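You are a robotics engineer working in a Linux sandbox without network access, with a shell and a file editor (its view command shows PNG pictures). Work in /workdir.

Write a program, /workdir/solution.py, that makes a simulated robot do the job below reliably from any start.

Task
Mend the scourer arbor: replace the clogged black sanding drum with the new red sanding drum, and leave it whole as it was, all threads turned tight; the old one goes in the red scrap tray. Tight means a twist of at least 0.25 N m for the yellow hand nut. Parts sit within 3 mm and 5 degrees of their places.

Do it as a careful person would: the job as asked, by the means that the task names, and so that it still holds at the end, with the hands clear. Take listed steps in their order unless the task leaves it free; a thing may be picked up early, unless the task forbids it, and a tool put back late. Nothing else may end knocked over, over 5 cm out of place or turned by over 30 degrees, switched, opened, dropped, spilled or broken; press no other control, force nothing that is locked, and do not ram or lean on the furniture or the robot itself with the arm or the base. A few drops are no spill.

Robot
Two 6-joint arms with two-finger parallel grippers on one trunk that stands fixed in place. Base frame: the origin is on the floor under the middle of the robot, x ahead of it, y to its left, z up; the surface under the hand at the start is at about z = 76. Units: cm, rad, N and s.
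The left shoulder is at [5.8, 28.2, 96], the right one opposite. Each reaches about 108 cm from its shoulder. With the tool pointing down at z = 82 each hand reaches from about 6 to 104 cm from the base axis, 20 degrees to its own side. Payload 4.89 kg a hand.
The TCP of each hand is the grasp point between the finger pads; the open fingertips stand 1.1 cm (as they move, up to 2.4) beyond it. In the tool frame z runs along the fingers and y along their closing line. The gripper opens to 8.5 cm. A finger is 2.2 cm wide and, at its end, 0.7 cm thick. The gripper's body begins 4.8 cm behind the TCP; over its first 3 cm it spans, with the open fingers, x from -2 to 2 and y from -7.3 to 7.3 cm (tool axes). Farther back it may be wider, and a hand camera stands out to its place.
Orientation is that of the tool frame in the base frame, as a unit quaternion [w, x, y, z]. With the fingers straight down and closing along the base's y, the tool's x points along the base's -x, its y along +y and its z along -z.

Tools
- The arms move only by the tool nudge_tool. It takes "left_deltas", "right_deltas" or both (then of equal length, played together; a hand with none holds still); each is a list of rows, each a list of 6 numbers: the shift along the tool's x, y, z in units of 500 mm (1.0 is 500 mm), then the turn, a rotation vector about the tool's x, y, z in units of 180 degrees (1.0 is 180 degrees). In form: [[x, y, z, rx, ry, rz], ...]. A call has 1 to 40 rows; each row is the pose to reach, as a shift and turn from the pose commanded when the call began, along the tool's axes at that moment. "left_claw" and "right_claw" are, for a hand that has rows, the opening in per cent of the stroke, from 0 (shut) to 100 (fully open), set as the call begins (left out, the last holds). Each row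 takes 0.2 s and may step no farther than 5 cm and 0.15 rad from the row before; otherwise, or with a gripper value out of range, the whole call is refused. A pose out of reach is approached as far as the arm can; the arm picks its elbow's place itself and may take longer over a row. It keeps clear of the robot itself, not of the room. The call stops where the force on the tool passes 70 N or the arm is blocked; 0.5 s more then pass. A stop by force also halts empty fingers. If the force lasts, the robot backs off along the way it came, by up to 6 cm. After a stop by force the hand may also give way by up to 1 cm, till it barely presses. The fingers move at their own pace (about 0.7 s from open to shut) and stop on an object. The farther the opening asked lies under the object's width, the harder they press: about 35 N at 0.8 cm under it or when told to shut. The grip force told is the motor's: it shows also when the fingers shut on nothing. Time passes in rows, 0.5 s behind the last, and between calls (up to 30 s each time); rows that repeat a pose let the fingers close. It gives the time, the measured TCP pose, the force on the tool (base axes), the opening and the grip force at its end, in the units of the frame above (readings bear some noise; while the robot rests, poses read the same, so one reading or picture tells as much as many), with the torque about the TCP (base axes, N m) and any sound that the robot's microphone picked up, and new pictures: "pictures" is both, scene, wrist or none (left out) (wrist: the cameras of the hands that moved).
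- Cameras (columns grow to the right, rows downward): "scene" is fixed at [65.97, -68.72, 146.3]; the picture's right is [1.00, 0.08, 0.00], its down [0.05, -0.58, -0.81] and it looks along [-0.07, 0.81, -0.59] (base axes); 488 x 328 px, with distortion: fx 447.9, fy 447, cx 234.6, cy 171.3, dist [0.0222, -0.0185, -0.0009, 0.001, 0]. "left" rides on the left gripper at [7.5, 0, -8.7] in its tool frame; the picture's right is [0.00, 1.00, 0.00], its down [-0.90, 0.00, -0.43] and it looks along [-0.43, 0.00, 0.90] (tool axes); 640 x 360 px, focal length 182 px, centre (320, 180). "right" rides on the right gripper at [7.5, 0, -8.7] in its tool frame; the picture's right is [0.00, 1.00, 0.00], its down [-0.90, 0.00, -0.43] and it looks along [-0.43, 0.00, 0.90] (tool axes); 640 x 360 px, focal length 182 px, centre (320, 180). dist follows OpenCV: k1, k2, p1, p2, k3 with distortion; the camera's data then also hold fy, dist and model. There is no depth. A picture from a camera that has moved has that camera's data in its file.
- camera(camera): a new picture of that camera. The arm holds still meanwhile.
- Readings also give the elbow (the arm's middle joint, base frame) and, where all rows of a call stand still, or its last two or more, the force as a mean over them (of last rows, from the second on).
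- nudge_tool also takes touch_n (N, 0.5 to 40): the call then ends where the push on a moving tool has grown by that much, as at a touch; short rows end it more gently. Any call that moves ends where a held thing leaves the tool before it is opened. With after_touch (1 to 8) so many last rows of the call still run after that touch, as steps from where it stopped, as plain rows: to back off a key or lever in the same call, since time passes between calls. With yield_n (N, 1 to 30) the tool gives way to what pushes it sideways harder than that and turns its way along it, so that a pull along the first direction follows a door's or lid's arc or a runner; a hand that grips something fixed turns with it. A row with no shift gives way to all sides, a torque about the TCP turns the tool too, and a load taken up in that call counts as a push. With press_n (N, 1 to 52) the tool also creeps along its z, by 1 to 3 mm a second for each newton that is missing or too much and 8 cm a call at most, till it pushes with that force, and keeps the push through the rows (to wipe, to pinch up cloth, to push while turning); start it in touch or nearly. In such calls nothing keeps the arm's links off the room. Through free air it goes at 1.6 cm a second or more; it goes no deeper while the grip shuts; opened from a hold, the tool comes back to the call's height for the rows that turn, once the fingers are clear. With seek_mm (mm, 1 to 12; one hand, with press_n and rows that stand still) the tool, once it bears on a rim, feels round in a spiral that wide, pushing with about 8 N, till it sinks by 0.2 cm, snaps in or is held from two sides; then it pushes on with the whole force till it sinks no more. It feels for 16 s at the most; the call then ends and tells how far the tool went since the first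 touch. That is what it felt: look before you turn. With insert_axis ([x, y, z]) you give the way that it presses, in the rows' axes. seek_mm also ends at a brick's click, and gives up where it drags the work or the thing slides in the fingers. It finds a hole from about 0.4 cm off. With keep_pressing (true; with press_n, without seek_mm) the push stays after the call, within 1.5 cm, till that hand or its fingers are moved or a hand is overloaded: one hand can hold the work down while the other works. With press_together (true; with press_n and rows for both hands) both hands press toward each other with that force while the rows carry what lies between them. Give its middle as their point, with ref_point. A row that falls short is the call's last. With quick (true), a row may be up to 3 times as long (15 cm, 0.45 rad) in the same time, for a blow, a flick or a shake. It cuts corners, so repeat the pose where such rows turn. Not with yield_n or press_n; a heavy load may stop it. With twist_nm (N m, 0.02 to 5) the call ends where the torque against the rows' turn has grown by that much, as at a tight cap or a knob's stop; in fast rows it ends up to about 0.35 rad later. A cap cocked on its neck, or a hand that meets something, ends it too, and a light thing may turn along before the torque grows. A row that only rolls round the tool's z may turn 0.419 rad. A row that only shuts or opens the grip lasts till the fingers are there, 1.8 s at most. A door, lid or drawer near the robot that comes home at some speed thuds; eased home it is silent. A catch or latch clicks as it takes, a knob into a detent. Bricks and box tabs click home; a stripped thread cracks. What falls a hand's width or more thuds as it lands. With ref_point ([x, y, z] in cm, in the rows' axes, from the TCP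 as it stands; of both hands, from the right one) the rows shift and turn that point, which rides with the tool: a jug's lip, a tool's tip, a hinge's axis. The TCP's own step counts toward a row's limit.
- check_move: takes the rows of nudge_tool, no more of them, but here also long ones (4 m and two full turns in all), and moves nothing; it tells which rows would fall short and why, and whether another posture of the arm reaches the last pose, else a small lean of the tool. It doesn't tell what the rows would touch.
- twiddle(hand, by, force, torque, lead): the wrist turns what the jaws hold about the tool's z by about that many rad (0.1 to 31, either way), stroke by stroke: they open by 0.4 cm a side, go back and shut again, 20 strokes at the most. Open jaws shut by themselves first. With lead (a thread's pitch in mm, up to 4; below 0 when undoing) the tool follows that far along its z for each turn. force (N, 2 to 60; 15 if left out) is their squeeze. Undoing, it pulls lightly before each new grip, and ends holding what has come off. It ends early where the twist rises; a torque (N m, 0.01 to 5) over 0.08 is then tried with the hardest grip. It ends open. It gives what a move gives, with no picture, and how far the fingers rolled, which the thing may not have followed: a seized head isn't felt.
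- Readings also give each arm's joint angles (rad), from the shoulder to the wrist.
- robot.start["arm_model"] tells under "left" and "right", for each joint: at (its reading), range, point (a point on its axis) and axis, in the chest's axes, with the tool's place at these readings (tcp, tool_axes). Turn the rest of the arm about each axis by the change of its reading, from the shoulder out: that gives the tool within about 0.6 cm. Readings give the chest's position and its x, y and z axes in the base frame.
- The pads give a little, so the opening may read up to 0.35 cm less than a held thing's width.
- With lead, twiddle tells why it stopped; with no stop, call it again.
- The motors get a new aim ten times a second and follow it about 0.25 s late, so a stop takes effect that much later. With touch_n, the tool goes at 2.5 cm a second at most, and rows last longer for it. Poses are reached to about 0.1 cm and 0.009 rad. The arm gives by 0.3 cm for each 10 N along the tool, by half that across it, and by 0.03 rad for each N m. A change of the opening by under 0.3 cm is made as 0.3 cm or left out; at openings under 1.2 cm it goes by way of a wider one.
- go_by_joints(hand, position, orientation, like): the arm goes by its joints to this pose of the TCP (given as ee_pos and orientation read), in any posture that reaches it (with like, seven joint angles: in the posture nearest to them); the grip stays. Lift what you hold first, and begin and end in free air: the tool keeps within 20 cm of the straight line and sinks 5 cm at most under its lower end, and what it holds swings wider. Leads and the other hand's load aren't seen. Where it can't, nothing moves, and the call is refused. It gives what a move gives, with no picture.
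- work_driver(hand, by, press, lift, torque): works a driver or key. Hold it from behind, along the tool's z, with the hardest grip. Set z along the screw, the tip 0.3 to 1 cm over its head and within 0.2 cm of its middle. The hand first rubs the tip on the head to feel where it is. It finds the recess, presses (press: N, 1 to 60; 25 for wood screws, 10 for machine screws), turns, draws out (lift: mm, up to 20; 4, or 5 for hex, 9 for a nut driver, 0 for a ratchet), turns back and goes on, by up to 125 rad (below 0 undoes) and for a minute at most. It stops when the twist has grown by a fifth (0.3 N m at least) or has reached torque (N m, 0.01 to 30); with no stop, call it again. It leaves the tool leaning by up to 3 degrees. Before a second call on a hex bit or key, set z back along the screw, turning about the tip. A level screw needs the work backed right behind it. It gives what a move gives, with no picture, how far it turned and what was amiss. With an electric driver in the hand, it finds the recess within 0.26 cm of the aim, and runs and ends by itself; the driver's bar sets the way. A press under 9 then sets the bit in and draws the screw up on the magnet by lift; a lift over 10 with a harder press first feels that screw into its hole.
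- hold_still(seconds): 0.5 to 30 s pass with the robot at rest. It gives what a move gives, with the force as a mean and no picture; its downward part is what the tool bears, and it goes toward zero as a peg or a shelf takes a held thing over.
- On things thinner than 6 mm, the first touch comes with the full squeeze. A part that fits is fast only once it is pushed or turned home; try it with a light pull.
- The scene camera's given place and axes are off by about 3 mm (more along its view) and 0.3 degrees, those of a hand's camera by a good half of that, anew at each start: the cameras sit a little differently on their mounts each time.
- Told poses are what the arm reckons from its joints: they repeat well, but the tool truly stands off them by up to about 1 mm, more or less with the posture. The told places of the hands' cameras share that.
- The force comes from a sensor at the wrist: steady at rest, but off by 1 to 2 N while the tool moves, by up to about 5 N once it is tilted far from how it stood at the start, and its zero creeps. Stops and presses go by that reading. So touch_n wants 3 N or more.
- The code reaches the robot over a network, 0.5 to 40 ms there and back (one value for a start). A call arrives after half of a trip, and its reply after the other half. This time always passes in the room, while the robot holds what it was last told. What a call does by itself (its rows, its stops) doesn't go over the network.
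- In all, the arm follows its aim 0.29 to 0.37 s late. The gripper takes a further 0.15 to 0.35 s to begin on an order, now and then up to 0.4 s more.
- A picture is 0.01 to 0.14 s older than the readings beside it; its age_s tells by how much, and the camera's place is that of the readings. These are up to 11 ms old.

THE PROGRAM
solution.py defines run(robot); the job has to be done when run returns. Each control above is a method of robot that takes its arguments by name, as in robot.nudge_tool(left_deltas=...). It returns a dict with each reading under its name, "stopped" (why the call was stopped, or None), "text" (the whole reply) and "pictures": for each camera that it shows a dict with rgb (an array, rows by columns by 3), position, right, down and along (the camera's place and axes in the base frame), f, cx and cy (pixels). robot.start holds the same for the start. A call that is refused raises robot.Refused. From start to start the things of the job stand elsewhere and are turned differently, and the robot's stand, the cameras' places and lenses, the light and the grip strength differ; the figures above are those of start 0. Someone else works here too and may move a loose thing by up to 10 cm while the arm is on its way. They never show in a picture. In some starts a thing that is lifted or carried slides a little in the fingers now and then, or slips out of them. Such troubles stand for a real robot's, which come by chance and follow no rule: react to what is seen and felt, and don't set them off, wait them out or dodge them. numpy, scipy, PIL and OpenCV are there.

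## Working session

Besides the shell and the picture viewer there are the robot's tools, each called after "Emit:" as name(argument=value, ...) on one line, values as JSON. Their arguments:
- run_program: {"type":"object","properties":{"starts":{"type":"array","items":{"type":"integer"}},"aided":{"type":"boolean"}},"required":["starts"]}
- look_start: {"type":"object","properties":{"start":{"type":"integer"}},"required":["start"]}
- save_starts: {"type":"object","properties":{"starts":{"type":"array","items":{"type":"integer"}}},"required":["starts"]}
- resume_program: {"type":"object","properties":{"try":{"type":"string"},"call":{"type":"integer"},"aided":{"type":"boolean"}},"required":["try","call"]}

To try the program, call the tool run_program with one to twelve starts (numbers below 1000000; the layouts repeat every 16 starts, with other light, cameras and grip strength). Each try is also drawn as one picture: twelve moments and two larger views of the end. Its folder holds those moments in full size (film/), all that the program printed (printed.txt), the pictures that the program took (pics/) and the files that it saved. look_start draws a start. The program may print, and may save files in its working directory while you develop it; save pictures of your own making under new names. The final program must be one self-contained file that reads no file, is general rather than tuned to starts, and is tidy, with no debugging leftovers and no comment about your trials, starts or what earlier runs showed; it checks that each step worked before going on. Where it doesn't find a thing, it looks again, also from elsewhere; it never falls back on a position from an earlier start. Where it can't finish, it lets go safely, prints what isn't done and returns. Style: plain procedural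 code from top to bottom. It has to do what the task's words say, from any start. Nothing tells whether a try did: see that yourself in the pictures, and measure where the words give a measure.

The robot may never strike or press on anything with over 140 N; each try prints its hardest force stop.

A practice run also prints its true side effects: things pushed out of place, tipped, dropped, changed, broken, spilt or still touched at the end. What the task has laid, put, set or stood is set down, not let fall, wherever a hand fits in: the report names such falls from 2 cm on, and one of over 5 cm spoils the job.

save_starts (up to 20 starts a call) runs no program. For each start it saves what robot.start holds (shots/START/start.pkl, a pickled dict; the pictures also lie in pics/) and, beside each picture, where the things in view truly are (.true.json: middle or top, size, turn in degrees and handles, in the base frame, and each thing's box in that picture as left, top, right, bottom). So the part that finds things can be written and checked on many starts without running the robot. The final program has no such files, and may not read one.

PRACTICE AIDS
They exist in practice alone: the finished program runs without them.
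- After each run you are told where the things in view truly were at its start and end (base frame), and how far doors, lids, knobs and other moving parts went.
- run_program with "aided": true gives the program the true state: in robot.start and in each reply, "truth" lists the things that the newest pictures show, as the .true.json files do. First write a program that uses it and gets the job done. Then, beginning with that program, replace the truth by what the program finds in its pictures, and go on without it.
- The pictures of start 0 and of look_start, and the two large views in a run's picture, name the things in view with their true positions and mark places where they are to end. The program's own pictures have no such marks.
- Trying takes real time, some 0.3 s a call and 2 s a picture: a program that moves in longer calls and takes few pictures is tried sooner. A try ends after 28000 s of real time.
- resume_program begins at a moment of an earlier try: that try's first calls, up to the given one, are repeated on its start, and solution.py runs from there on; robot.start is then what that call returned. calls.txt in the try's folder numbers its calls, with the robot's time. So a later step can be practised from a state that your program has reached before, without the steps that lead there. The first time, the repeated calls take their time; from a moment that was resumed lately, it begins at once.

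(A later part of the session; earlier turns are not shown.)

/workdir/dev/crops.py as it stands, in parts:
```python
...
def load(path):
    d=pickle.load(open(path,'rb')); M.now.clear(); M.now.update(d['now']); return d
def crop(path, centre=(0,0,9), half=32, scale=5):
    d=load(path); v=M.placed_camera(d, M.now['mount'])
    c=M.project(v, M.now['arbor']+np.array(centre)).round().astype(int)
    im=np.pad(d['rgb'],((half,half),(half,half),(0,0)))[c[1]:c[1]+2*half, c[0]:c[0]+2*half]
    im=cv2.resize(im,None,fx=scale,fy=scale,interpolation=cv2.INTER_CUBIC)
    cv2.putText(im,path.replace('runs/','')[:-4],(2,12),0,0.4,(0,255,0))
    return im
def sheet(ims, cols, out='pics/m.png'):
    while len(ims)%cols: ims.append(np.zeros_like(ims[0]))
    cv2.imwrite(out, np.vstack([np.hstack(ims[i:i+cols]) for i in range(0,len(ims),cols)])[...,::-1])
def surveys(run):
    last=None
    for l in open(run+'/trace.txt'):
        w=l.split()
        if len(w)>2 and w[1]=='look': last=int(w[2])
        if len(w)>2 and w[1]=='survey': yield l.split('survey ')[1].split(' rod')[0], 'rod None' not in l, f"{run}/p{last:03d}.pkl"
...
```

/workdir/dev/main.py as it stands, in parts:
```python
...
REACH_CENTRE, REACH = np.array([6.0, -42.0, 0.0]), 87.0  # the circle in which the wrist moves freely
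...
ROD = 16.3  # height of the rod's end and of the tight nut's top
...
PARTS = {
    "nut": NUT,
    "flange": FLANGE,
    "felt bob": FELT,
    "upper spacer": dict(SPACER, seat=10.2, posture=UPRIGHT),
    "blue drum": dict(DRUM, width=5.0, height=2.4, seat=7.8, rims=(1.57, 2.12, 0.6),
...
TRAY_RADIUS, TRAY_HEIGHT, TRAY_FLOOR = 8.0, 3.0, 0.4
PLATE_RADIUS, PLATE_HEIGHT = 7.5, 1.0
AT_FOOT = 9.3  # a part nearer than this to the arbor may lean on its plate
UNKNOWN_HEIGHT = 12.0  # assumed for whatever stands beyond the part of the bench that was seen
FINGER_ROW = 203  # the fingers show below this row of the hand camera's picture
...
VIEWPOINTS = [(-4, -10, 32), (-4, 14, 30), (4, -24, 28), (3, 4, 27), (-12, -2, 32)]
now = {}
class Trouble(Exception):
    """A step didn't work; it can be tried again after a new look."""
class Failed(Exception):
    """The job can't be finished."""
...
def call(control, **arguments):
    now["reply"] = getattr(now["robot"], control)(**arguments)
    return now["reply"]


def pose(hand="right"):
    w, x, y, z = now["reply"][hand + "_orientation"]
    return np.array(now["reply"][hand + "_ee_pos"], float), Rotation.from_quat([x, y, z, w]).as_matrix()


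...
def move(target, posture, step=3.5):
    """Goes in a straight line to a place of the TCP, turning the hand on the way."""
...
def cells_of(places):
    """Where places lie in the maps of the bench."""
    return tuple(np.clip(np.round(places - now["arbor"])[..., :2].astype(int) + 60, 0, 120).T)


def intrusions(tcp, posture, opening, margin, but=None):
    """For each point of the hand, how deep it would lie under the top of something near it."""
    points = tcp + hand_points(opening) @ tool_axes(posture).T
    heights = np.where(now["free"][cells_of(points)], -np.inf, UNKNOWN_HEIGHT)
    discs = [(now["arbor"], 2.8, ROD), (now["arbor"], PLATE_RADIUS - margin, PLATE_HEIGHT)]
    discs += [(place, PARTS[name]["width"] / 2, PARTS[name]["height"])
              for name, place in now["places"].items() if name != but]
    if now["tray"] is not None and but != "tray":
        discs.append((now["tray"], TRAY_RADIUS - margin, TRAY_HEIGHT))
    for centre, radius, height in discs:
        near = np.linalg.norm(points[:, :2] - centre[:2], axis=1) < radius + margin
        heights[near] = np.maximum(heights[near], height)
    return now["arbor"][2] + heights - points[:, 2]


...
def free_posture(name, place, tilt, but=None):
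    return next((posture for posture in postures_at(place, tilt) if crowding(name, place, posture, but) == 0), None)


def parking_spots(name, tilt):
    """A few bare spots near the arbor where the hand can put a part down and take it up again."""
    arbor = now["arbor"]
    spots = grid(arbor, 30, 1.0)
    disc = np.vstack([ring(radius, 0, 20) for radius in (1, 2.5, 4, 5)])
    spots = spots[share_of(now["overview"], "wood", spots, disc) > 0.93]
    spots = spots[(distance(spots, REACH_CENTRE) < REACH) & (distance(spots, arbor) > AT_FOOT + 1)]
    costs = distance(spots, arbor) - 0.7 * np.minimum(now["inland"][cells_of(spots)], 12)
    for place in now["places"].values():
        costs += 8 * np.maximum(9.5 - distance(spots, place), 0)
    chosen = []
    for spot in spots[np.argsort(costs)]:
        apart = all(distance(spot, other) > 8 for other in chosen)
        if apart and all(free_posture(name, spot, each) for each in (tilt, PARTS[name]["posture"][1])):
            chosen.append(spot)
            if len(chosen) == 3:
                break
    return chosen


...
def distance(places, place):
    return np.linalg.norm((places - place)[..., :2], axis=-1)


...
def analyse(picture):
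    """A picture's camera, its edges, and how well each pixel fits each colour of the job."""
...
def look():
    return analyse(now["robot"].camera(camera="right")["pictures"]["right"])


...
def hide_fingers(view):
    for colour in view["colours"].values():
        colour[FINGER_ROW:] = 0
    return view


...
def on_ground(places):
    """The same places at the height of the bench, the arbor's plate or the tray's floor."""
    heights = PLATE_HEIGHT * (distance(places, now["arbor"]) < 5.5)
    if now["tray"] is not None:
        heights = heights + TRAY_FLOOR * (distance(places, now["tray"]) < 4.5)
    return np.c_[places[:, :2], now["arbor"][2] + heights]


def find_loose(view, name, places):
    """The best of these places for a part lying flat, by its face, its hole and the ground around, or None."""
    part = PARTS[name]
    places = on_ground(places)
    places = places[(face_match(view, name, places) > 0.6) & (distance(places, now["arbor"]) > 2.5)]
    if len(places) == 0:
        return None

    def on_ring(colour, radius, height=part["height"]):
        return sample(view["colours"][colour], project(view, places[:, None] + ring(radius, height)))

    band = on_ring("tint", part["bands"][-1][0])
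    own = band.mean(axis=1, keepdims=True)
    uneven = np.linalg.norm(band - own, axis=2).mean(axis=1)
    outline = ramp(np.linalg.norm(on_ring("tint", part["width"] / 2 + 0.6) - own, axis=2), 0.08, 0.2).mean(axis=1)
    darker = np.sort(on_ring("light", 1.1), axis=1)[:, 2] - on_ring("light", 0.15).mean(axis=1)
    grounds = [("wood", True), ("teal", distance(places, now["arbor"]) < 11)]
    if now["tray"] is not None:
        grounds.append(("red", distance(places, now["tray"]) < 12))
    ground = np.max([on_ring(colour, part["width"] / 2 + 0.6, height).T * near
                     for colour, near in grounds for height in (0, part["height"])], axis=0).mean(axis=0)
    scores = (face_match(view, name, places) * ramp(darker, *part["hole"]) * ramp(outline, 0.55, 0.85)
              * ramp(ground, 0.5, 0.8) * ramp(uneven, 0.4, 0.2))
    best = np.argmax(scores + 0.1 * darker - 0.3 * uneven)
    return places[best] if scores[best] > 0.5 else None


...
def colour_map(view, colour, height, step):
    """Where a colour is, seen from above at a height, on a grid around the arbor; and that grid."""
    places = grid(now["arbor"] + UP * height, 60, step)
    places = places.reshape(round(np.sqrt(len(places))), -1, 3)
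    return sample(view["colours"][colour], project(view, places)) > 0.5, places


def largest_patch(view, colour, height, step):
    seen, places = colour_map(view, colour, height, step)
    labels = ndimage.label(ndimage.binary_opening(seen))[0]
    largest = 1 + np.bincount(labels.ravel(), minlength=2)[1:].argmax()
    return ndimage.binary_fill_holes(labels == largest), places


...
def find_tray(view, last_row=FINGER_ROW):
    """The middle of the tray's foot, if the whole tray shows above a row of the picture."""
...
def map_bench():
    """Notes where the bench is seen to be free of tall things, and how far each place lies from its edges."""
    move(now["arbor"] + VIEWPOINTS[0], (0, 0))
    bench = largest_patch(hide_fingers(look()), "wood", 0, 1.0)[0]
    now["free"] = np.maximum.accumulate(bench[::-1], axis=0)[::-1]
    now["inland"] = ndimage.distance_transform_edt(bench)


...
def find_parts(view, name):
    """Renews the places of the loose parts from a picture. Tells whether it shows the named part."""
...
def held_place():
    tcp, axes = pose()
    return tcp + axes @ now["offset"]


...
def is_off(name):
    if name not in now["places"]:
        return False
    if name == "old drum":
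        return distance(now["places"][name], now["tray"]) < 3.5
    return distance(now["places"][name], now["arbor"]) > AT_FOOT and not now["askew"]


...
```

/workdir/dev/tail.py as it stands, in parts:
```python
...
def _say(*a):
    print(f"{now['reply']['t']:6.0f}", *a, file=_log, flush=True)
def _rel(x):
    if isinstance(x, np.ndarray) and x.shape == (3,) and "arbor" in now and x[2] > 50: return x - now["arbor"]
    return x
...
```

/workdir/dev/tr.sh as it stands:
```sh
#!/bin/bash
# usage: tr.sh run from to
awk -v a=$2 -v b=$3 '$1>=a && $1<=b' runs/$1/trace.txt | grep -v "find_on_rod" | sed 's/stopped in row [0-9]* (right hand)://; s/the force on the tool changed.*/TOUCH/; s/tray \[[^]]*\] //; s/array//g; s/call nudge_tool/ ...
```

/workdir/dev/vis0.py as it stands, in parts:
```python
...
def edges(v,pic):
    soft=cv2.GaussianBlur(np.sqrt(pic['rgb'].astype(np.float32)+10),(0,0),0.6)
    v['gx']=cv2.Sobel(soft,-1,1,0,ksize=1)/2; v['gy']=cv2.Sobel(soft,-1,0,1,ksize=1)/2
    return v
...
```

```bash
cd /workdir && python - <<'EOF'
import sys; sys.path.insert(0,'dev')
from crops import *
import glob
ims=[]
for n in (45,46,48,50):
    ims.append(crop(f'runs/015_start17/p{n:03d}.pkl',(-7,3,0),70,3))
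sheet(ims,4)
EOF
```

```text
(no output)
```

View /workdir/pics/m.png

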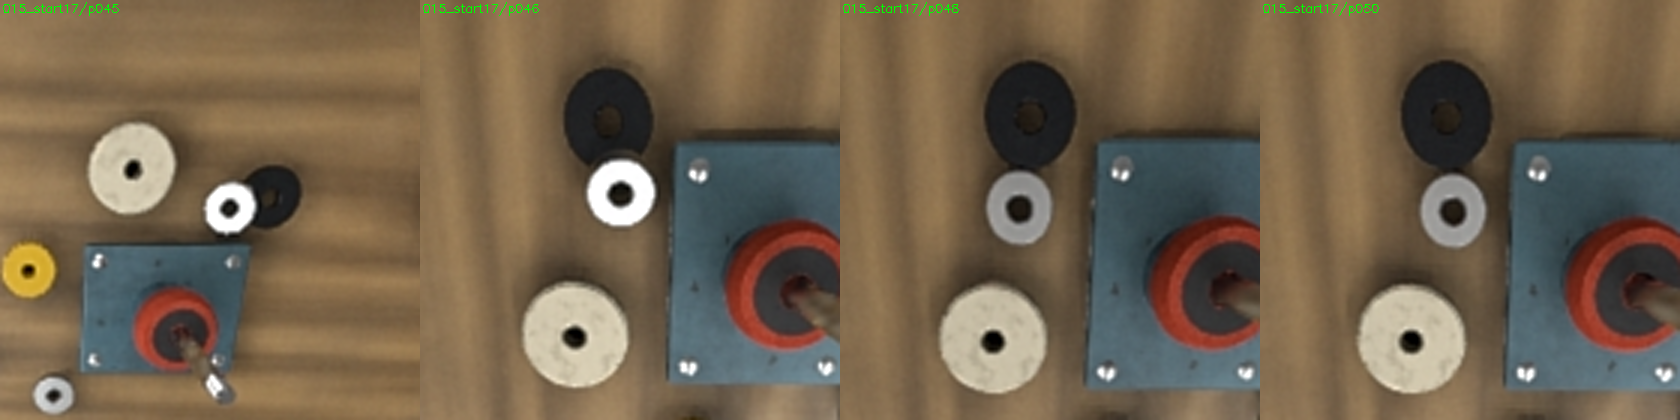

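```bash
cd /workdir && python - <<'EOF'
s=open('dev/main.py').read()
s=s.replace('''PLATE_RADIUS, PLATE_HEIGHT = 7.5, 1.0
AT_FOOT = 9.3  # a part nearer than this to the arbor may lean on its plate
''','''PLATE_HEIGHT = 1.0
PARKING_RING = 15.5  # parts wait about this far from the arbor, which leaves room around its plate
''')
s=s.replace('''def intrusions(tcp, posture, opening, margin, but=None):''','''def from_plate(places):
    """How far places lie outside the outline of the arbor's plate; below zero on it."""
    axes, sides = now["plate"]
    return (np.abs((places - now["arbor"])[..., :2] @ axes) - sides / 2).max(axis=-1)


def intrusions(tcp, posture, opening, margin, but=None):''')
s=s.replace('''    heights = np.where(now["free"][cells_of(points)], -np.inf, UNKNOWN_HEIGHT)
    discs = [(now["arbor"], 2.8, ROD), (now["arbor"], PLATE_RADIUS - margin, PLATE_HEIGHT)]
''','''    heights = np.where(now["free"][cells_of(points)], -np.inf, UNKNOWN_HEIGHT)
    heights[from_plate(points) < margin] = PLATE_HEIGHT
    discs = [(now["arbor"], 2.8, ROD)]
''')
s=s.replace('''    spots = spots[(distance(spots, REACH_CENTRE) < REACH) & (distance(spots, arbor) > AT_FOOT + 1)]
    costs = distance(spots, arbor) - 0.7 * np.minimum(now["inland"][cells_of(spots)], 12)
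''','''    spots = spots[(distance(spots, REACH_CENTRE) < REACH) & (from_plate(spots) > 4.5)]
    costs = np.abs(distance(spots, arbor) - PARKING_RING) - np.minimum(now["inland"][cells_of(spots)], 9)
''')
s=s.replace('''    heights = PLATE_HEIGHT * (distance(places, now["arbor"]) < 5.5)
''','''    heights = PLATE_HEIGHT * (from_plate(places) < 0)
''')
s=s.replace('''    grounds = [("wood", True), ("teal", distance(places, now["arbor"]) < 11)]''','''    grounds = [("wood", True), ("teal", from_plate(places) < 4)]''')
s=s.replace('''    """Notes where the bench is seen to be free of tall things, and how far each place lies from its edges."""
    move(now["arbor"] + VIEWPOINTS[0], (0, 0))
    bench = largest_patch(hide_fingers(look()), "wood", 0, 1.0)[0]
''','''    """Notes the plate's outline, where the bench is free of tall things, and how far inside its edges a place is."""
    move(now["arbor"] + VIEWPOINTS[0], (0, 0))
    view = hide_fingers(look())
    teal, places = colour_map(view, "teal", PLATE_HEIGHT, 0.25)
    offsets = (places - now["arbor"])[ndimage.binary_opening(teal) & (distance(places, now["arbor"]) < 9)]
    if len(offsets) < 300:
        raise Failed("the arbor's plate was not seen")
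    _, sides, turn = cv2.minAreaRect(offsets[:, :2].astype(np.float32))
    now["plate"] = Rotation.from_euler("z", turn, degrees=True).as_matrix()[:2, :2], np.array(sides)
    bench = largest_patch(view, "wood", 0, 1.0)[0]
''')
s=s.replace('''    return distance(now["places"][name], now["arbor"]) > AT_FOOT and not now["askew"]''','''    return from_plate(now["places"][name]) > PARTS[name]["width"] / 2 + 0.5 and not now["askew"]''')
open('dev/main.py','w').write(s)
EOF
grep -n "AT_FOOT\|PLATE_RADIUS" dev/main.py
cat > dev/test_park.py <<'EOF'
import sys,glob,pickle,time,numpy as np,cv2
sys.path.insert(0,'dev'); import main as M; from crops import *
ims=[]
for run in sys.argv[1:]:
    s=list(surveys(run))
    if not s: continue
    d=load(s[0][2]); 
    M.move=lambda *a:None; M.look=lambda: M.analyse(d)
    M.map_bench()
    v=M.hide_fingers(M.analyse(d)); M.now['overview']=v; A=M.now['arbor']
    M.now['tray']=M.find_tray(v); M.now['places']={}; M.now['on rod']=None
    M.find_parts(v,'new drum')
    out=[]; t0=time.time()
    for nm in M.KEPT:
        sp=M.parking_spots(nm,M.PARTS[nm]['posture'][1])
        if not sp: out.append(None); continue
        M.now['places'][nm]=sp[0]; out.append((sp[0]-A)[:2].round().astype(int).tolist()+[len(sp)])
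    free=[M.free_posture(nm,p,M.PARTS[nm]['posture'][1]) is not None for nm,p in M.now['places'].items()]
    print(run[5:],A[:2].round(),M.now['plate'][1].round(1),M.now['plate'][0][0].round(2),(M.now['places']['new drum']-A)[:2].round(),out,'ALLFREE' if all(free) else free,round(time.time()-t0,1))
EOF
timeout 570 python dev/test_park.py runs/013_start* runs/014_start* runs/010* 2>&1 | cut -c1-240
```

```text
013_start1 [76.  4.] [11.5  9.8] [ 0. -1.] [-11. -19.] [[4, -15, 3], [-12, 10, 3], [-12, -9, 3], [-15, 1, 3], [-2, -23, 3], [9, -23, 3]] ALLFREE 0.6
013_start2 [66. -1.] [11.8  9.8] [ 0. -1.] [  6. -13.] [[-4, -15, 3], [4, 15, 3], [-11, 10, 3], [-12, -9, 3], [-15, 1, 3], [2, -23, 3]] ALLFREE 0.2
013_start4 [71.  4.] [11.8  9.8] [ 0. -1.] [  0. -22.] [[-11, -11, 3], [6, -14, 3], [-11, 10, 3], [-1, 12, 3], [-15, -2, 3], [-10, -21, 3]] ALLFREE 0.2
013_start5 [76. -1.] [11.8  9.8] [ 0. -1.] [  4. -16.] [[-11, -11, 3], [-12, 10, 3], [-15, -2, 3], [-1, 12, 3], [-6, -19, 3], [10, -9, 3]] ALLFREE 0.6
013_start6 [61. -1.] [11.8  9.5] [ 0. -1.] [-12. -14.] [[4, -15, 3], [-11, 10, 3], [2, 15, 3], [-11, -4, 3], [-4, -20, 3], [10, -7, 3]] ALLFREE 0.5
013_start7 [61.  4.] [11.5  9.8] [ 0. -1.] [-13. -16.] [[4, 15, 3], [4, -15, 3], [-11, 10, 3], [-12, -6, 3], [-4, -20, 3], [10, -7, 3]] ALLFREE 0.2
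013_start8 [66.  4.] [11.8  9.5] [ 0. -1.] [ -6. -10.] [[4, -15, 3], [-12, 10, 3], [0, 15, 3], [-14, -4, 3], [-5, -20, 3], [10, -7, 3]] ALLFREE 0.3
013_start9 [61. -1.] [12.   9.8] [ 0. -1.] [  5. -16.] [[4, 15, 3], [-11, -11, 3], [-11, 10, 3], [-4, -19, 3], [-15, -2, 3], [10, -8, 3]] ALLFREE 0.9
014_start10 [66. -1.] [11.8  9.5] [ 0. -1.] [ -5. -23.] [[4, -15, 3], [-11, -11, 3], [-11, 10, 3], [1, 15, 3], [-15, -2, 3], [10, -7, 3]] ALLFREE 0.5
014_start11 [56. -1.] [11.8  9.5] [ 0. -1.] [-10. -23.] [[4, -15, 3], [-11, -11, 3], [-11, 10, 3], [3, 15, 3], [-15, -2, 3], [10, -7, 3]] ALLFREE 0.6
014_start12 [71.  4.] [11.5  9.5] [ 0. -1.] [ -5. -29.] [[4, -15, 3], [-11, -11, 3], [-11, 10, 3], [-1, 13, 3], [-5, -19, 3], [-15, -2, 3]] [False, True, True, True, True, True, True] 0.3
014_start13 [56. -1.] [11.5  9.8] [ 0. -1.] [  7. -25.] [[-4, -15, 3], [4, 15, 3], [6, -14, 3], [-12, -9, 3], [-11, 10, 3], [-15, 1, 3]] [False, True, True, True, True, True, True] 0.2
014_start14 [46. -1.] [11.5  9.8] [ 0. -1.] [ -2. -16.] [[4, 15, 3], [-11, -11, 3], [-11, 10, 3], [8, -13, 3], [-15, -2, 3], [-10, -21, 3]] ALLFREE 0.3
014_start15 [61. -1.] [11.8  9.5] [ 0. -1.] [-11. -12.] [[4, 15, 3], [4, -15, 3], [-11, 10, 3], [-15, -3, 3], [-5, -20, 3], [10, -7, 3]] ALLFREE 0.6
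010_start0 [61. -1.] [11.8  9.8] [ 0. -1.] [ -4. -12.] [[4, 15, 3], [-12, 10, 3], [6, -14, 3], [-13, -8, 3], [-16, 1, 3], [-1, -21, 3]] ALLFREE 0.2
010_start3 [56. -1.] [11.8  9.5] [ 0. -1.] [  5. -23.] [[-4, -15, 3], [4, 15, 3], [-12, -9, 3], [-11, 10, 3], [6, -13, 3], [-15, 0, 3]] ALLFREE 0.2
```

```bash
cd /workdir && python - <<'EOF'
s=open('dev/main.py').read()
s=s.replace("PARKING_RING = 15.5","PARKING_RING = 14.5")
s=s.replace('''- np.minimum(now["inland"][cells_of(spots)], 9)''','''- 1.4 * np.minimum(now["inland"][cells_of(spots)], 10)''')
s=s.replace('''np.array(sides)
    bench''','''np.array(sides) + 0.3
    bench''')
open('dev/main.py','w').write(s)
EOF
timeout 570 python dev/test_park.py runs/013_start* runs/014_start* runs/010* 2>&1 | cut -d' ' -f1-3,8- | sed 's/, 3\]/]/g' | cut -c1-200
```

```text
013_start1 [76.  [ 0. -1.] [-11. -19.] [[4, -14], [-11, 9], [-11, -9], [-14, 0], [-2, -22], [8, -23]] ALLFREE 0.7
013_start2 [66. -1.] -1.] [  6. -13.] [[4, 14], [-4, -14], [-10, 9], [-10, -6], [2, -22], [-10, -22]] ALLFREE 0.3
013_start4 [71.  0. -1.] [  0. -22.] [[-8, -12], [5, -14], [-10, 9], [0, 11], [-10, -2], [-10, -22]] ALLFREE 0.3
013_start5 [76. -1.] -1.] [  4. -16.] [[-8, -12], [-11, 9], [-11, -3], [-1, 11], [-5, -21], [10, -9]] ALLFREE 0.8
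013_start6 [61. -1.] [ 0. -1.] [-12. -14.] [[4, -14], [-10, 9], [2, 13], [-10, -4], [-4, -20], [10, -6]] ALLFREE 0.3
013_start7 [61.  [ 0. -1.] [-13. -16.] [[4, -14], [4, 14], [-10, 9], [-11, -6], [-4, -19], [10, -6]] ALLFREE 0.4
013_start8 [66.  9.8] [ 0. -1.] [ -6. -10.] [[4, -14], [-11, 9], [-11, -1], [0, 11], [-4, -20], [-13, -17]] ALLFREE 0.3
013_start9 [61. -1.] 0. -1.] [  5. -16.] [[4, 14], [-8, -12], [-10, 9], [-10, -2], [-4, -21], [10, -8]] ALLFREE 0.5
014_start10 [66. -1.] [ 0. -1.] [ -5. -23.] [[4, -14], [-8, -12], [-10, 9], [1, 13], [-10, -2], [10, -6]] ALLFREE 0.2
014_start11 [56. -1.] [ 0. -1.] [-10. -23.] [[-4, -14], [-10, 9], [3, 14], [6, -13], [-12, -8], [2, -22]] ALLFREE 0.2
014_start12 [71.  [ 0. -1.] [ -5. -29.] [[4, -14], [-8, -12], [-10, 9], [0, 11], [-10, -2], [10, -6]] [False, True, True, True, True, True, True] 0.3
014_start13 [56. -1.] 0. -1.] [  7. -25.] [[4, -14], [4, 14], [-8, -12], [-10, 9], [-11, -3], [-3, -21]] [False, True, True, True, True, True, True] 0.2
014_start14 [46. -1.] 0. -1.] [ -2. -16.] [[3, 14], [-10, -10], [-10, 9], [7, -12], [-13, -1], [-10, -21]] ALLFREE 0.2
014_start15 [61. -1.] [ 0. -1.] [-11. -12.] [[4, -14], [4, 14], [-10, 9], [-10, -2], [-4, -19], [10, -6]] ALLFREE 0.3
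010_start0 [61. -1.] -1.] [ -4. -12.] [[4, 14], [-11, 9], [5, -15], [-12, -7], [-2, -22], [-11, -19]] ALLFREE 0.2
010_start3 [56. -1.] [ 0. -1.] [  5. -23.] [[-4, -14], [3, 14], [-10, 9], [-11, -7], [6, -13], [-16, 1]] ALLFREE 0.2
```

```bash
cd /workdir && python - <<'EOF'
s=open('dev/main.py').read()
s=s.replace("PARKING_RING = 14.5","PARKING_RING = 15.0")
s=s.replace('''- 1.4 * np.minimum(now["inland"][cells_of(spots)], 10)''','''- 1.2 * np.minimum(now["inland"][cells_of(spots)], 9)''')
open('dev/main.py','w').write(s)
EOF
timeout 570 python dev/test_park.py runs/013_start* runs/014_start* runs/010* 2>&1 | sed 's/.*\] \[\[/[[/; s/, 3\]/]/g' | cut -c1-200
cat > dev/inject.py <<'EOF'


# ---- development only: fault injection to exercise the recovery
_rng = np.random.default_rng()
_play = play
_budget = [4]
def play(rows, **options):
    near = now["held"] and distance(held_place(), now["arbor"]) < 3 and held_place()[2] > now["arbor"][2] + ROD
    far = now["held"] and len(rows) > 4 and held_place()[2] > now["arbor"][2] + ROD and np.linalg.norm(rows[-1][:3]) * 50 > 8
    if far and _budget[0] and not options and _rng.random() < 0.22:
        rows = np.array(rows)
        tcp, axes = pose()
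        d = np.array([distance(held_place() + axes @ r[:3] * 50, now["arbor"]) for r in rows])
        k = int(np.abs(d - _rng.uniform(3.5, 9)).argmin()) + 1
        if d[k - 1] < 11:
            _budget[0] -= 1
            _play(rows[:k])
            name = now["held"]
            _say("INJECT", name, _rel(held_place()))
            w = PARTS[name]["width"]
            call("nudge_tool", right_deltas=[[0] * 6] * 3, right_claw=(w + 0.7) / 8.5 * 100)
            call("nudge_tool", right_deltas=[[0] * 6] * 3, right_claw=(w - PARTS[name]["squeeze"]) / 8.5 * 100)
            call("hold_still", seconds=1.5)
            raise Trouble("injected slip")
    return _play(rows, **options)
EOF
cat dev/main.py dev/tail.py dev/inject.py > solution.py && python -c "import ast;ast.parse(open('solution.py').read())"
```

```text
[[0, -15], [-12, 9], [-12, -9], [-15, 0], [9, -12], [6, -23]] ALLFREE 0.8
[[-9, -12], [5, 14], [-11, 10], [-11, -2], [-2, -19], [-11, -22]] ALLFREE 0.3
[[-9, -12], [5, -14], [-11, 10], [-1, 12], [-11, -2], [10, -6]] ALLFREE 0.3
[[-9, -12], [-12, 9], [-12, -3], [-1, 12], [10, -9], [-5, -21]] ALLFREE 0.6
[[0, -15], [-11, 10], [1, 15], [-11, -4], [9, -12], [-7, -22]] ALLFREE 0.9
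[[0, -15], [-11, 10], [5, 14], [-12, -6], [9, -12], [6, -23]] ALLFREE 0.7
[[-12, 9], [2, -15], [0, 15], [-12, -2], [-9, -19], [10, -10]] ALLFREE 0.4
[[-9, -12], [5, 14], [-11, 10], [-11, -2], [10, -8], [-4, -20]] ALLFREE 0.7
[[-9, -12], [1, -15], [-11, 10], [1, 15], [-11, -2], [10, -11]] ALLFREE 0.5
[[-9, -12], [1, -15], [-11, 10], [3, 14], [-11, -2], [10, -11]] ALLFREE 0.5
[[0, -15], [-9, -12], [-11, 10], [-1, 13], [9, -12], [-11, -2]] [False, True, True, True, True, True, True] 0.6
[[-12, -9], [0, -15], [-11, 10], [5, 14], [-14, 1], [9, -12]] [False, True, True, True, True, True, True] 0.4
[[5, 14], [-11, 10], [-11, -10], [7, -12], [-14, -1], [6, -22]] ALLFREE 0.3
[[0, -15], [-11, 10], [5, 14], [-13, -3], [9, -12], [-7, -22]] ALLFREE 0.7
[[-12, 9], [5, 14], [6, -14], [-12, -7], [-1, -21], [-11, -19]] ALLFREE 0.3
[[-9, -12], [5, 14], [-11, 10], [6, -13], [-12, -3], [-4, -20]] ALLFREE 0.3
```

Emit:
run_program(starts=[22,23,24,25,26,27], aided=true)

```text
start 22: the program ran to its end; ended at 294 s after 64 calls; force stops 0; side effects: arbor nut on the floor; picture: runs/016_start22/film.png
truly, at the start (base frame, cm): new red sanding drum middle [49.1, -15.0, 77.5], turned -171.0 degrees; arbor spacer middle [61.0, -1.0, 83.2], turned -90.0 degrees; blue sanding drum middle [61.0, -1.0, 85.0], turned -90.0 degrees; felt bob middle [61.0, -1.0, 88.4], turned -90.0 degrees; arbor flange middle [61.0, -1.0, 89.9], turned -90.0 degrees; yellow hand nut middle [61.0, -1.0, 91.3], turned -90.0 degrees; clogged black sanding drum middle [61.0, -1.0, 81.1], turned -90.0 degrees; red scrap tray top [51.0, 24.0, 76.4], turned -90.0 degrees; red scrap tray middle [51.0, 24.0, 77.5], turned -90.0 degrees; low carton front flap middle [81.2, -26.0, 81.9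], turned to -60.0 degrees (shut 0.0, open 150.0)
truly, at the end (base frame, cm): new red sanding drum middle [49.1, -15.0, 77.5], turned -171.0 degrees; arbor spacer middle [61.0, -1.0, 83.2], turned -90.0 degrees; blue sanding drum middle [61.0, -1.0, 85.0], turned -90.0 degrees; felt bob middle [61.0, -1.0, 88.4], turned -90.0 degrees; arbor flange middle [61.0, -1.0, 89.9], turned -90.0 degrees; yellow hand nut middle [35.7, 8.9, 0.9], turned 155.0 degrees; clogged black sanding drum middle [61.0, -1.0, 81.1], turned -90.0 degrees; red scrap tray top [51.0, 24.0, 76.4], turned -90.0 degrees; red scrap tray middle [51.0, 24.0, 77.5], turned -90.0 degrees
truly, parts that move: low carton front flap turns from 0 (shut) to 150 (open) degrees: -60 at the start, -60 to -60 on the way, -60 at the end; low carton left flap turns from 0 (shut) to 150 (open) degrees: 110 at the start, 110 to 110 on the way, 110 at the end; low carton right flap turns from 0 (shut) to 150 (open) degrees: 176 at the start, 176 to 176 on the way, 176 at the end; low carton back flap turns from 0 (shut) to 150 (open) degrees: 125 at the start, 125 to 125 on the way, 125 at the end
The nut: injected slip. Looking again.
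Stopped: the nut was not found. Not done: take off the nut; take off the flange; take off the felt bob; take off the upper spacer; take off the blue drum; take off the lower spacer; put the old drum in the tray; fit the new drum; fit the lower spacer; fit the blue drum; fit the upper spacer; fit the felt bob; fit the flange; fit the nut; see that the old drum is in the tray.

start 23: the program ran to its end; ended at 1251 s after 471 calls; force stops 0; side effects: arbor worn was dropped, not set down; picture: runs/016_start23/film.png
truly, at the start (base frame, cm): new red sanding drum middle [47.8, -12.1, 77.5], turned -144.0 degrees; blue sanding drum middle [61.0, 4.0, 85.0], turned -90.0 degrees; felt bob middle [61.0, 4.0, 88.4], turned -90.0 degrees; arbor flange middle [61.0, 4.0, 89.9], turned -90.0 degrees; yellow hand nut middle [61.0, 4.0, 91.3], turned -90.0 degrees; clogged black sanding drum middle [61.0, 4.0, 81.1], turned -90.0 degrees; red scrap tray top [51.0, 29.0, 76.4], turned -90.0 degrees; red scrap tray middle [51.0, 29.0, 77.5], turned -90.0 degrees; low carton front flap middle [81.2, -21.0, 81.9], turned to -60.0 degrees (shut 0.0, open 150.0)
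truly, at the end (base frame, cm): new red sanding drum middle [61.0, 4.0, 81.1], turned 31.0 degrees; blue sanding drum middle [61.0, 4.0, 85.0], turned -89.0 degrees; felt bob middle [61.0, 4.0, 88.4], turned -90.0 degrees; arbor flange middle [61.0, 4.0, 89.9], turned -90.0 degrees; yellow hand nut middle [61.0, 4.0, 91.3], turned 40.0 degrees; clogged black sanding drum middle [52.6, 32.2, 77.9], turned -122.0 degrees; red scrap tray top [51.0, 29.5, 76.4], turned -90.0 degrees; low carton left flap middle [91.5, -6.5, 91.4], turned to 110.0 degrees (shut 0.0, open 150.0); low carton front flap middle [81.2, -21.0, 81.9], turned to -60.0 degrees (shut 0.0, open 150.0)
truly, parts that move: low carton front flap turns from 0 (shut) to 150 (open) degrees: -60 at the start, -60 to -60 on the way, -60 at the end; low carton left flap turns from 0 (shut) to 150 (open) degrees: 110 at the start, 110 to 110 on the way, 110 at the end; low carton right flap turns from 0 (shut) to 150 (open) degrees: 176 at the start, 176 to 176 on the way, 176 at the end; low carton back flap turns from 0 (shut) to 150 (open) degrees: 125 at the start, 125 to 125 on the way, 125 at the end
The old drum: injected slip. Looking again.
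The new drum: injected slip. Looking again.
The new drum: injected slip. Looking again.
The upper spacer: injected slip. Looking again.
Done: the arbor is whole, its nut bears 0.40 N m, and the old drum is in the tray.

start 24: the program ran to its end; ended at 3150 s after 591 calls; force stops 1, the hardest at 70 N; side effects: none; picture: runs/016_start24/film.png
truly, at the start (base frame, cm): new red sanding drum middle [60.2, -5.8, 77.5], turned -180.0 degrees; blue sanding drum middle [66.0, 4.0, 85.0], turned -90.0 degrees; felt bob middle [66.0, 4.0, 88.4], turned -90.0 degrees; arbor flange middle [66.0, 4.0, 89.9], turned -90.0 degrees; yellow hand nut middle [66.0, 4.0, 91.3], turned -90.0 degrees; clogged black sanding drum middle [66.0, 4.0, 81.1], turned -90.0 degrees; red scrap tray top [56.0, 29.0, 76.4], turned -90.0 degrees; red scrap tray middle [56.0, 29.0, 77.5], turned -90.0 degrees
truly, at the end (base frame, cm): new red sanding drum middle [66.0, 4.0, 81.1], turned 180.0 degrees; blue sanding drum middle [66.0, 4.0, 85.0], turned -92.0 degrees; felt bob middle [66.0, 4.0, 88.4], turned -49.0 degrees; arbor flange middle [66.0, 4.0, 89.9], turned -73.0 degrees; yellow hand nut middle [66.0, 4.0, 91.3], turned 17.0 degrees; clogged black sanding drum middle [56.2, 32.0, 77.9], turned -90.0 degrees; red scrap tray top [56.0, 31.5, 76.4], turned -86.0 degrees; low carton left flap middle [96.5, -6.5, 91.4], turned to 110.0 degrees (shut 0.0, open 150.0); low carton front flap middle [86.2, -21.0, 81.9], turned to -60.0 degrees (shut 0.0, open 150.0)
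truly, parts that move: low carton left flap turns from 0 (shut) to 150 (open) degrees: 110 at the start, 110 to 110 on the way, 110 at the end; low carton front flap turns from 0 (shut) to 150 (open) degrees: -60 at the start, -60 to -60 on the way, -60 at the end; low carton right flap turns from 0 (shut) to 150 (open) degrees: 176 at the start, 176 to 176 on the way, 176 at the end; low carton back flap turns from 0 (shut) to 150 (open) degrees: 125 at the start, 125 to 125 on the way, 125 at the end
The nut: injected slip. Looking again.
The flange: injected slip. Looking again.
The flange: the fingers did not close on it. Looking again.
The felt bob: injected slip. Looking again.
The flange: injected slip. Looking again.
The nut: the fingers did not close on it. Looking again.
The nut: the fingers did not close on it. Looking again.
The nut: the fingers did not close on it. Looking again.
The nut: the fingers did not close on it. Looking again.
The nut: the fingers did not close on it. Looking again.
The nut: the fingers did not close on it. Looking again.
The nut: the fingers did not close on it. Looking again.
The nut: the fingers did not close on it. Looking again.
The nut: the fingers did not close on it. Looking again.
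Stopped: the nut could not be brought to its place. Not done: fit the nut; see that the old drum is in the tray.

start 25: the program ran to its end; ended at 1179 s after 469 calls; force stops 0; side effects: none; picture: runs/016_start25/film.png
truly, at the start (base frame, cm): new red sanding drum middle [66.0, -17.2, 77.5], turned 111.0 degrees; arbor spacer middle [61.0, -1.0, 83.2], turned -90.0 degrees; blue sanding drum middle [61.0, -1.0, 85.0], turned -90.0 degrees; felt bob middle [61.0, -1.0, 88.4], turned -90.0 degrees; arbor flange middle [61.0, -1.0, 89.9], turned -90.0 degrees; yellow hand nut middle [61.0, -1.0, 91.3], turned -90.0 degrees; clogged black sanding drum middle [61.0, -1.0, 81.1], turned -90.0 degrees; red scrap tray top [51.0, 24.0, 76.4], turned -90.0 degrees; red scrap tray middle [51.0, 24.0, 77.5], turned -90.0 degrees
truly, at the end (base frame, cm): new red sanding drum middle [61.0, -1.0, 81.1], turned 111.0 degrees; arbor spacer middle [61.0, -1.0, 83.2], turned -47.0 degrees; blue sanding drum middle [61.0, -1.0, 85.0], turned -91.0 degrees; felt bob middle [61.0, -1.0, 88.4], turned -114.0 degrees; arbor flange middle [61.0, -1.0, 89.9], turned -158.0 degrees; yellow hand nut middle [61.0, -1.0, 91.3], turned 55.0 degrees; clogged black sanding drum middle [51.0, 24.1, 77.9], turned -89.0 degrees; red scrap tray top [51.0, 24.0, 76.4], turned -90.0 degrees; low carton left flap middle [91.5, -11.5, 91.4], turned to 110.0 degrees (shut 0.0, open 150.0); low carton front flap middle [81.2, -26.0, 81.9], turned to -60.0 degrees (shut 0.0, open 150.0)
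truly, parts that move: low carton left flap turns from 0 (shut) to 150 (open) degrees: 110 at the start, 110 to 110 on the way, 110 at the end; low carton front flap turns from 0 (shut) to 150 (open) degrees: -60 at the start, -60 to -60 on the way, -60 at the end; low carton right flap turns from 0 (shut) to 150 (open) degrees: 176 at the start, 176 to 176 on the way, 176 at the end; low carton back flap turns from 0 (shut) to 150 (open) degrees: 125 at the start, 125 to 125 on the way, 125 at the end
The blue drum: injected slip. Looking again.
The lower spacer: injected slip. Looking again.
The felt bob: injected slip. Looking again.
The flange: injected slip. Looking again.
Done: the arbor is whole, its nut bears 0.43 N m, and the old drum is in the tray.

start 26: the program ran to its end; ended at 438 s after 142 calls; force stops 0; side effects: arbor fine on the floor; picture: runs/016_start26/film.png
truly, at the start (base frame, cm): new red sanding drum middle [60.8, -23.6, 77.5], turned -155.0 degrees; blue sanding drum middle [66.0, -1.0, 85.0], turned -90.0 degrees; felt bob middle [66.0, -1.0, 88.4], turned -90.0 degrees; arbor flange middle [66.0, -1.0, 89.9], turned -90.0 degrees; yellow hand nut middle [66.0, -1.0, 91.3], turned -90.0 degrees; clogged black sanding drum middle [66.0, -1.0, 81.1], turned -90.0 degrees; red scrap tray top [56.0, 24.0, 76.4], turned -90.0 degrees; red scrap tray middle [56.0, 24.0, 77.5], turned -90.0 degrees
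truly, at the end (base frame, cm): 
truly, parts that move: low carton left flap turns from 0 (shut) to 150 (open) degrees: 110 at the start, 110 to 110 on the way, 110 at the end; low carton front flap turns from 0 (shut) to 150 (open) degrees: -60 at the start, -60 to -60 on the way, -60 at the end; low carton right flap turns from 0 (shut) to 150 (open) degrees: 176 at the start, 176 to 176 on the way, 176 at the end; low carton back flap turns from 0 (shut) to 150 (open) degrees: 125 at the start, 125 to 125 on the way, 125 at the end
The nut: injected slip. Looking again.
The blue drum: injected slip. Looking again.
Stopped: the blue drum was not found. Not done: take off the blue drum; take off the lower spacer; put the old drum in the tray; fit the new drum; fit the lower spacer; fit the blue drum; fit the upper spacer; fit the felt bob; fit the flange; fit the nut; see that the old drum is in the tray.

start 27: the program ran to its end; ended at 689 s after 257 calls; force stops 0; side effects: arbor fine on the floor; picture: runs/016_start27/film.png
truly, at the start (base frame, cm): new red sanding drum middle [46.0, -23.6, 77.5], turned 18.0 degrees; arbor spacer middle [56.0, -1.0, 83.2], turned -90.0 degrees; blue sanding drum middle [56.0, -1.0, 85.0], turned -90.0 degrees; felt bob middle [56.0, -1.0, 88.4], turned -90.0 degrees; arbor flange middle [56.0, -1.0, 89.9], turned -90.0 degrees; yellow hand nut middle [56.0, -1.0, 91.3], turned -90.0 degrees; clogged black sanding drum middle [56.0, -1.0, 81.1], turned -90.0 degrees; red scrap tray top [46.0, 24.0, 76.4], turned -90.0 degrees; low carton front flap middle [76.2, -26.0, 81.9], turned to -60.0 degrees (shut 0.0, open 150.0); low carton left flap middle [86.5, -11.5, 91.4], turned to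 110.0 degrees (shut 0.0, open 150.0); red scrap tray middle [46.0, 24.0, 77.5], turned -90.0 degrees
truly, at the end (base frame, cm): new red sanding drum middle [56.0, -1.0, 81.1], turned 62.0 degrees; arbor spacer middle [56.0, -1.0, 83.2], turned -91.0 degrees; blue sanding drum middle [27.7, -55.1, 1.2], turned 81.0 degrees; arbor spacer middle [63.2, 15.7, 76.6], turned -61.0 degrees; felt bob middle [45.1, 8.9, 77.0], turned -90.0 degrees; arbor flange middle [56.0, -17.2, 76.5], turned -92.0 degrees; yellow hand nut middle [44.1, -10.1, 76.9], turned 90.0 degrees; clogged black sanding drum middle [46.3, 24.5, 77.9], turned -92.0 degrees; red scrap tray top [46.1, 24.0, 76.4], turned -90.0 degrees; red scrap tray middle [46.1, 24.0, 77.5], turned -90.0 degrees
truly, parts that move: low carton front flap turns from 0 (shut) to 150 (open) degrees: -60 at the start, -60 to -60 on the way, -60 at the end; low carton left flap turns from 0 (shut) to 150 (open) degrees: 110 at the start, 110 to 110 on the way, 110 at the end; low carton right flap turns from 0 (shut) to 150 (open) degrees: 176 at the start, 176 to 176 on the way, 176 at the end; low carton back flap turns from 0 (shut) to 150 (open) degrees: 125 at the start, 125 to 125 on the way, 125 at the end
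The flange: injected slip. Looking again.
The upper spacer: it slipped out of the fingers. Looking again.
The blue drum: injected slip. Looking again.
Stopped: the blue drum was not found. Not done: fit the blue drum; fit the upper spacer; fit the felt bob; fit the flange; fit the nut; see that the old drum is in the tray.
```

```bash
cd /workdir && grep -n "INJECT" runs/016_start2[34]/trace.txt | cut -c1-120; t=$(grep INJECT runs/016_start23/trace.txt | head -1 | awk '{print $1}'); dev/tr.sh 016_start23 $t $((t+75)) 260 | sed 's/{.*old drum/{old/' 
```

```text
runs/016_start23/trace.txt:179:   505 INJECT old drum [-5.02  6.93 18.7 ]
runs/016_start23/trace.txt:200:   541 INJECT new drum [-2.65 -3.14 18.92]
runs/016_start23/trace.txt:219:   574 INJECT new drum [-2.02 -3.81 18.83]
runs/016_start23/trace.txt:370:   833 INJECT upper spacer [-6.9  -3.45 18.82]
runs/016_start24/trace.txt:48:   257 INJECT nut [-3.05  2.75 17.96]
runs/016_start24/trace.txt:68:   291 INJECT flange [ 2.8  -8.05 18.77]
runs/016_start24/trace.txt:122:   413 INJECT felt bob [ 0.4   6.38 18.73]
runs/016_start24/trace.txt:423:   924 INJECT flange [ 2.8  -7.88 18.82]
 505 INJECT old drum [-5.02 6.93 18.7 ]
 506 ['right_claw'] [-5.03 6.32 21.28] F [1.39, -0.81, -0.93] Tz 0.15 w 6.36 g 0.0 ['heard: thud'] 
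 508 ['right_claw'] [-5.03 6.32 21.28] F [1.38, -0.82, -0.81] Tz 0.14 w 4.64 g 0.1 
 510 == let_go ()
 519 ['right_claw'] [-4.02 -9.98 32.12] F [0.92, 1.23, -0.68] Tz -0.01 w 8.52 g 0.1 
 519 look 32
 519 survey old drum rod None {old': (-8.5, 27.9)} [(([-8.31, 28.18,
 520 look 33
 520 survey new drum rod None {old': (-8.5, 27.9)} [(([-13.11, -16.1
 520 == put_on (new drum)
 520 == pick (new drum (-90.00 45.00))
 528 ['right_claw'] [-13.11 -16.86 6.98] F [0.95, -0.95, -0.78] Tz 0.09 w 7.64 g 0.1 
 528 look 34
 528 fit_part (view new drum [-13.1 -16.05 0. ] 0.60) -> [-13.1 -16.04 0. ]
 532 feel_down (3.59 0.35 5) -> False
 534 ['right_claw'] [-13.06 -16.77 2.47] F [0.29, -1.01, 1.54] Tz 0.05 w 5.36 g 10.6 
 536 look 35
 536 fit_part (view new drum [-13.05 -16.01 1.46] 1.20 1.60) -> [-13.11 -16. 1.36]
 536 grip True off-nominal [-0.06 0.08 0.02] at [-13.11 -16.02 1.46] [(([-13.11, -16.02, 1.54]), 0)]
 536 == aim_at_rod (new drum)
 541 INJECT new drum [-2.65 -3.14 18.92]
 542 ['right_claw'] [-2.57 -3.85 21.37] F [0.73, -1.04, -0.99] Tz 0.08 w 6.36 g 0.1 ['heard: thud'] 
 544 ['right_claw'] [-2.57 -3.86 21.37] F [0.74, -1.08, -0.77] Tz 0.07 w 5.16 g 0.1 
 546 == let_go ()
 555 ['right_claw'] [ -4.01 -10.11 31.95] F [0.49, 0.8, -0.89] Tz -0.01 w 8.52 g 0.0 
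 555 look 36
 555 survey new drum rod None {old': (-8.5, 27.9), 'new drum': (-6.4, -11.7)} [(([ -6.11, -11.72
 555 == put_on (new drum)
 555 == pick (new drum (-90.00 45.00))
 562 ['right_claw'] [ -6.42 -12.39 6.99] F [0.66, -0.63, -0.05] Tz 0.08 w 7.64 g 0.0 
 562 look 37
 562 fit_part (view new drum [ -6.25 -11.7 0. ] 0.60) -> [ -6.2 -11.59 0. ]
 566 feel_down (3.44 0.35 5) -> False
 568 ['right_claw'] [ -6.25 -12.25 2.6 ] F [0.21, -0.99, 1.26] Tz 0.01 w 5.32 g 10.1 
 570 look 38
 570 fit_part (view new drum [ -6.26 -11.58 1.36] 1.20 1.60) -> [ -6.3 -11.6 1.26]
 570 grip True off-nominal [-0.04 -0.02 -0.11] at [ -6.3 -11.61 1.36] [(([ -6.21, -11.62, 1.44]), 180)]
 570 == aim_at_rod (new drum)
 574 INJECT new drum [-2.02 -3.81 18.83]
 576 ['right_claw'] [-2.07 -4.43 21.41] F [0.66, -1.21, -0.64] Tz 0.03 w 6.36 g 0.0 ['heard: thud'] 
 578 ['right_claw'] [-2.07 -4.43 21.41] F [0.7, -1.19, -0.39] Tz 0.06 w 5.16 g 0.0 
 580 == let_go ()
```

```bash
cd /workdir && grep -n "70 N\|passed 70\|blocked" runs/016_start24/trace.txt | cut -c1-250; t=$(grep "== tighten" runs/016_start24/trace.txt | head -1 | awk '{print $1}'); dev/tr.sh 016_start24 $((t-25)) $((t+330)) 260 | sed 's/{.*}//'
```

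```text
669:  2871    call nudge_tool ['right_claw'] [ 0.08 -0.18 18.04] F [-0.7, -0.24, 5.89] Tz -0.01 w 2.84 g 0.0 stopped in row 4 (right hand): the force on the tool passed its limit at 70 N (the readings are from after the stop); the commande  
 1000 feel_down (3.47 0.35 5) -> False
 1002 ['right_claw'] [-10.26 17.17 2.8 ] F [0.36, 0.27, 0.95] Tz 0.02 w 3.76 g 35.4 
 1004 look 88
 1004 fit_part (view nut [-10.27 17.21 1.44] 1.20 1.60) -> [-10.26 16.9 0.69]
 1004 grip True off-nominal [ 0.01 0.05 -0.39] at [-10.25 17.21 1.1 ] [(([-10.27, 16.85, 1.53]), 180)]
 1004 == aim_at_rod (nut)
 1009 look 89
 1009 fit_part (view nut [ 0.1 0.05 18.97] 1.20 1.60) -> [ 0.07 -0.39 18.43]
 1009 grip True off-nominal [-0.01 0.02 -0.39] at [ 0.07 0.02 18.97] [(([ 0.13, -0.35, 19.43]), 180)]
 1011 look 90
 1011 fit_part (view nut [-0.02 0.05 17. ] 1.20 1.60) -> [-0.02 -0.32 16.45]
 1011 grip True off-nominal [-0.01 0.05 -0.39] at [-0.01 0.08 17. ] [(([ 0.03, -0.35, 17.43]), 179)]
 1012 look 91
 1012 fit_part (view nut [-0.01 0.07 17. ] 1.20 1.60) -> [-0.02 -0.33 16.45]
 1012 grip True off-nominal [-0.01 0.05 -0.39] at [-0.01 0.07 17. ] [(([ 0.03, -0.35, 17.43]), 179)]
 1013 look 92
 1013 fit_part (view nut [ 0.04 -0.02 17. ] 1.20 1.60) -> [ 0.02 -0.47 16.41]
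 1013 grip True off-nominal [-0.02 0.03 -0.39] at [ 0.02 -0.04 17. ] [(([ 0.03, -0.45, 17.43]), 179)]
 1015 == thread_on (nut)
 1017 feel_down (0.97 0.13) -> False
 1018 feel_down (0.03 0.40) -> False
 1020 ['touch_n'] [-0. 0.02 18.95] F [0.1, 0.3, 1.0] Tz 0.02 w 3.76 g 36.1 TOUCH
 1020 feel_down (2.73 0.12) -> True
 1024 ['press_n', 'seek_mm', 'insert_axis'] [-0.03 0.19 17.13] F [0.17, 0.97, 3.91] Tz 0.0 w 3.76 g 35.6 it sank and bears again, or is held from two sides; the commanded pose is now the measured one 
 1024 feel_down (-2.01 0.13) -> False
 1024 feel_down (-2.01 0.40) -> False
 1025 ['touch_n'] [-0.03 0.19 17.15] F [0.5, 0.3, 1.6] Tz 0.01 w 3.76 g 35.2 TOUCH
 1025 feel_down (0.69 0.12) -> True
 1025 == tighten ()
 1092 call twiddle ['hand', 'by', 'lead', 'force', 'torque'] [ 0.02 -0.08 17.56] F [-0.1, 0.15, 0.43] Tz 0.0 w 5.64 g 0.0 16.232
 1111 call twiddle ['hand', 'by', 'lead', 'force', 'torque'] [ 0.02 -0.03 18.02] F [-0.31, 0.46, 1.92] Tz -0.01 w 2.12 g 41.5 the grip shut on nothing 0.0
 1112 ['right_claw'] [ 0.02 -0.03 18.02] F [-0.38, 0.43, 0.86] Tz 0.0 w 2.84 g 0.1 
 1114 ['right_claw'] [ 0.02 -0.03 18.02] F [-0.38, 0.45, 0.87] Tz -0.01 w 2.84 g 0.1 
 1116 ['right_claw'] [ 0.02 -0.03 18.02] F [-0.34, 0.42, 0.88] Tz -0.01 w 5.32 g 0.1 
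 1116 == let_go ()
 1124 ['right_claw'] [ -4.06 -10.05 32.01] F [-0.29, 0.64, 0.21] Tz -0.01 w 8.52 g 0.1 
 1124 look 93
 1124 survey nut rod [ 0. 0. 14.1]  [(([ 0.03, -0.05, 14.43]), 180)]
 1124 == put_on (nut)
 1124 == grip_on_rod (nut)
 1130 ['right_claw'] [-0.04 -0.06 21.01] F [-0.12, 0.04, 0.85] Tz 0.01 w 5.84 g 0.1 
 1132 feel_down (3.26 0.50 5) -> False
 1134 feel_down (0.57 0.15 5) -> False
 1136 ['right_claw'] [-0.01 0. 17.22] F [0.41, -0.45, 2.39] Tz 0.02 w 3.68 g 41.3 
 1136 == thread_on (nut)
 1136 feel_down (-1.60 0.13) -> False
 1136 feel_down (-1.60 0.40) -> False
 1138 ['touch_n'] [-0. 0. 17.22] F [0.5, -0.1, 1.7] Tz 0.02 w 3.68 g 41.2 TOUCH
 1138 feel_down (1.10 0.12) -> True
 1138 == tighten ()
 1206 call twiddle ['hand', 'by', 'lead', 'force', 'torque'] [ 0.02 -0.02 17.3 ] F [-0.56, 0.38, 1.11] Tz 0.0 w 5.48 g 0.1 16.232
 1274 call twiddle ['hand', 'by', 'lead', 'force', 'torque'] [ 0.02 -0.05 17.46] F [-0.31, 0.29, 1.08] Tz 0.01 w 5.48 g 0.0 15.708
 1320 call twiddle ['hand', 'by', 'lead', 'force', 'torque'] [ 0.07 -0.11 18.06] F [0.43, 0.96, 2.72] Tz 0.01 w 2.12 g 41.6 the grip shut on nothing 6.283
 1322 ['right_claw'] [ 0.07 -0.11 18.06] F [0.15, 1.04, 1.26] Tz 0.01 w 2.84 g 0.0 
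 1323 ['right_claw'] [ 0.07 -0.11 18.06] F [0.17, 1.07, 1.21] Tz 0.0 w 2.84 g 0.1 
 1325 ['right_claw'] [ 0.07 -0.11 18.06] F [0.17, 1.06, 1.21] Tz 0.0 w 5.32 g 0.1 
 1325 == let_go ()
 1334 ['right_claw'] [-4. -9.97 32. ] F [0.16, 0.74, 1.25] Tz 0.01 w 8.52 g 0.0 
 1334 look 94
 1334 survey nut rod [ 0. 0. 14.1]  [(([ 0.03, -0.15, 14.43]), 180)]
 1334 == put_on (nut)
 1334 == grip_on_rod (nut)
 1339 ['right_claw'] [ 0.01 -0.05 20.98] F [-0.03, 0.43, 1.75] Tz 0.01 w 5.84 g 0.0 
 1341 feel_down (3.23 0.50 5) -> False
 1343 feel_down (0.66 0.15 5) -> False
 1345 ['right_claw'] [ 0.05 -0.03 17.19] F [0.13, 0.77, 1.98] Tz 0.02 w 3.68 g 41.4 
 1345 == thread_on (nut)
 1345 feel_down (-1.60 0.13) -> False
 1345 feel_down (-1.60 0.40) -> False
 1346 ['touch_n'] [ 0.05 -0.03 17.19] F [0.3, 0.9, 2.3] Tz 0.02 w 3.68 g 41.2 TOUCH
 1346 feel_down (1.10 0.12) -> True
 1346 == tighten ()
```

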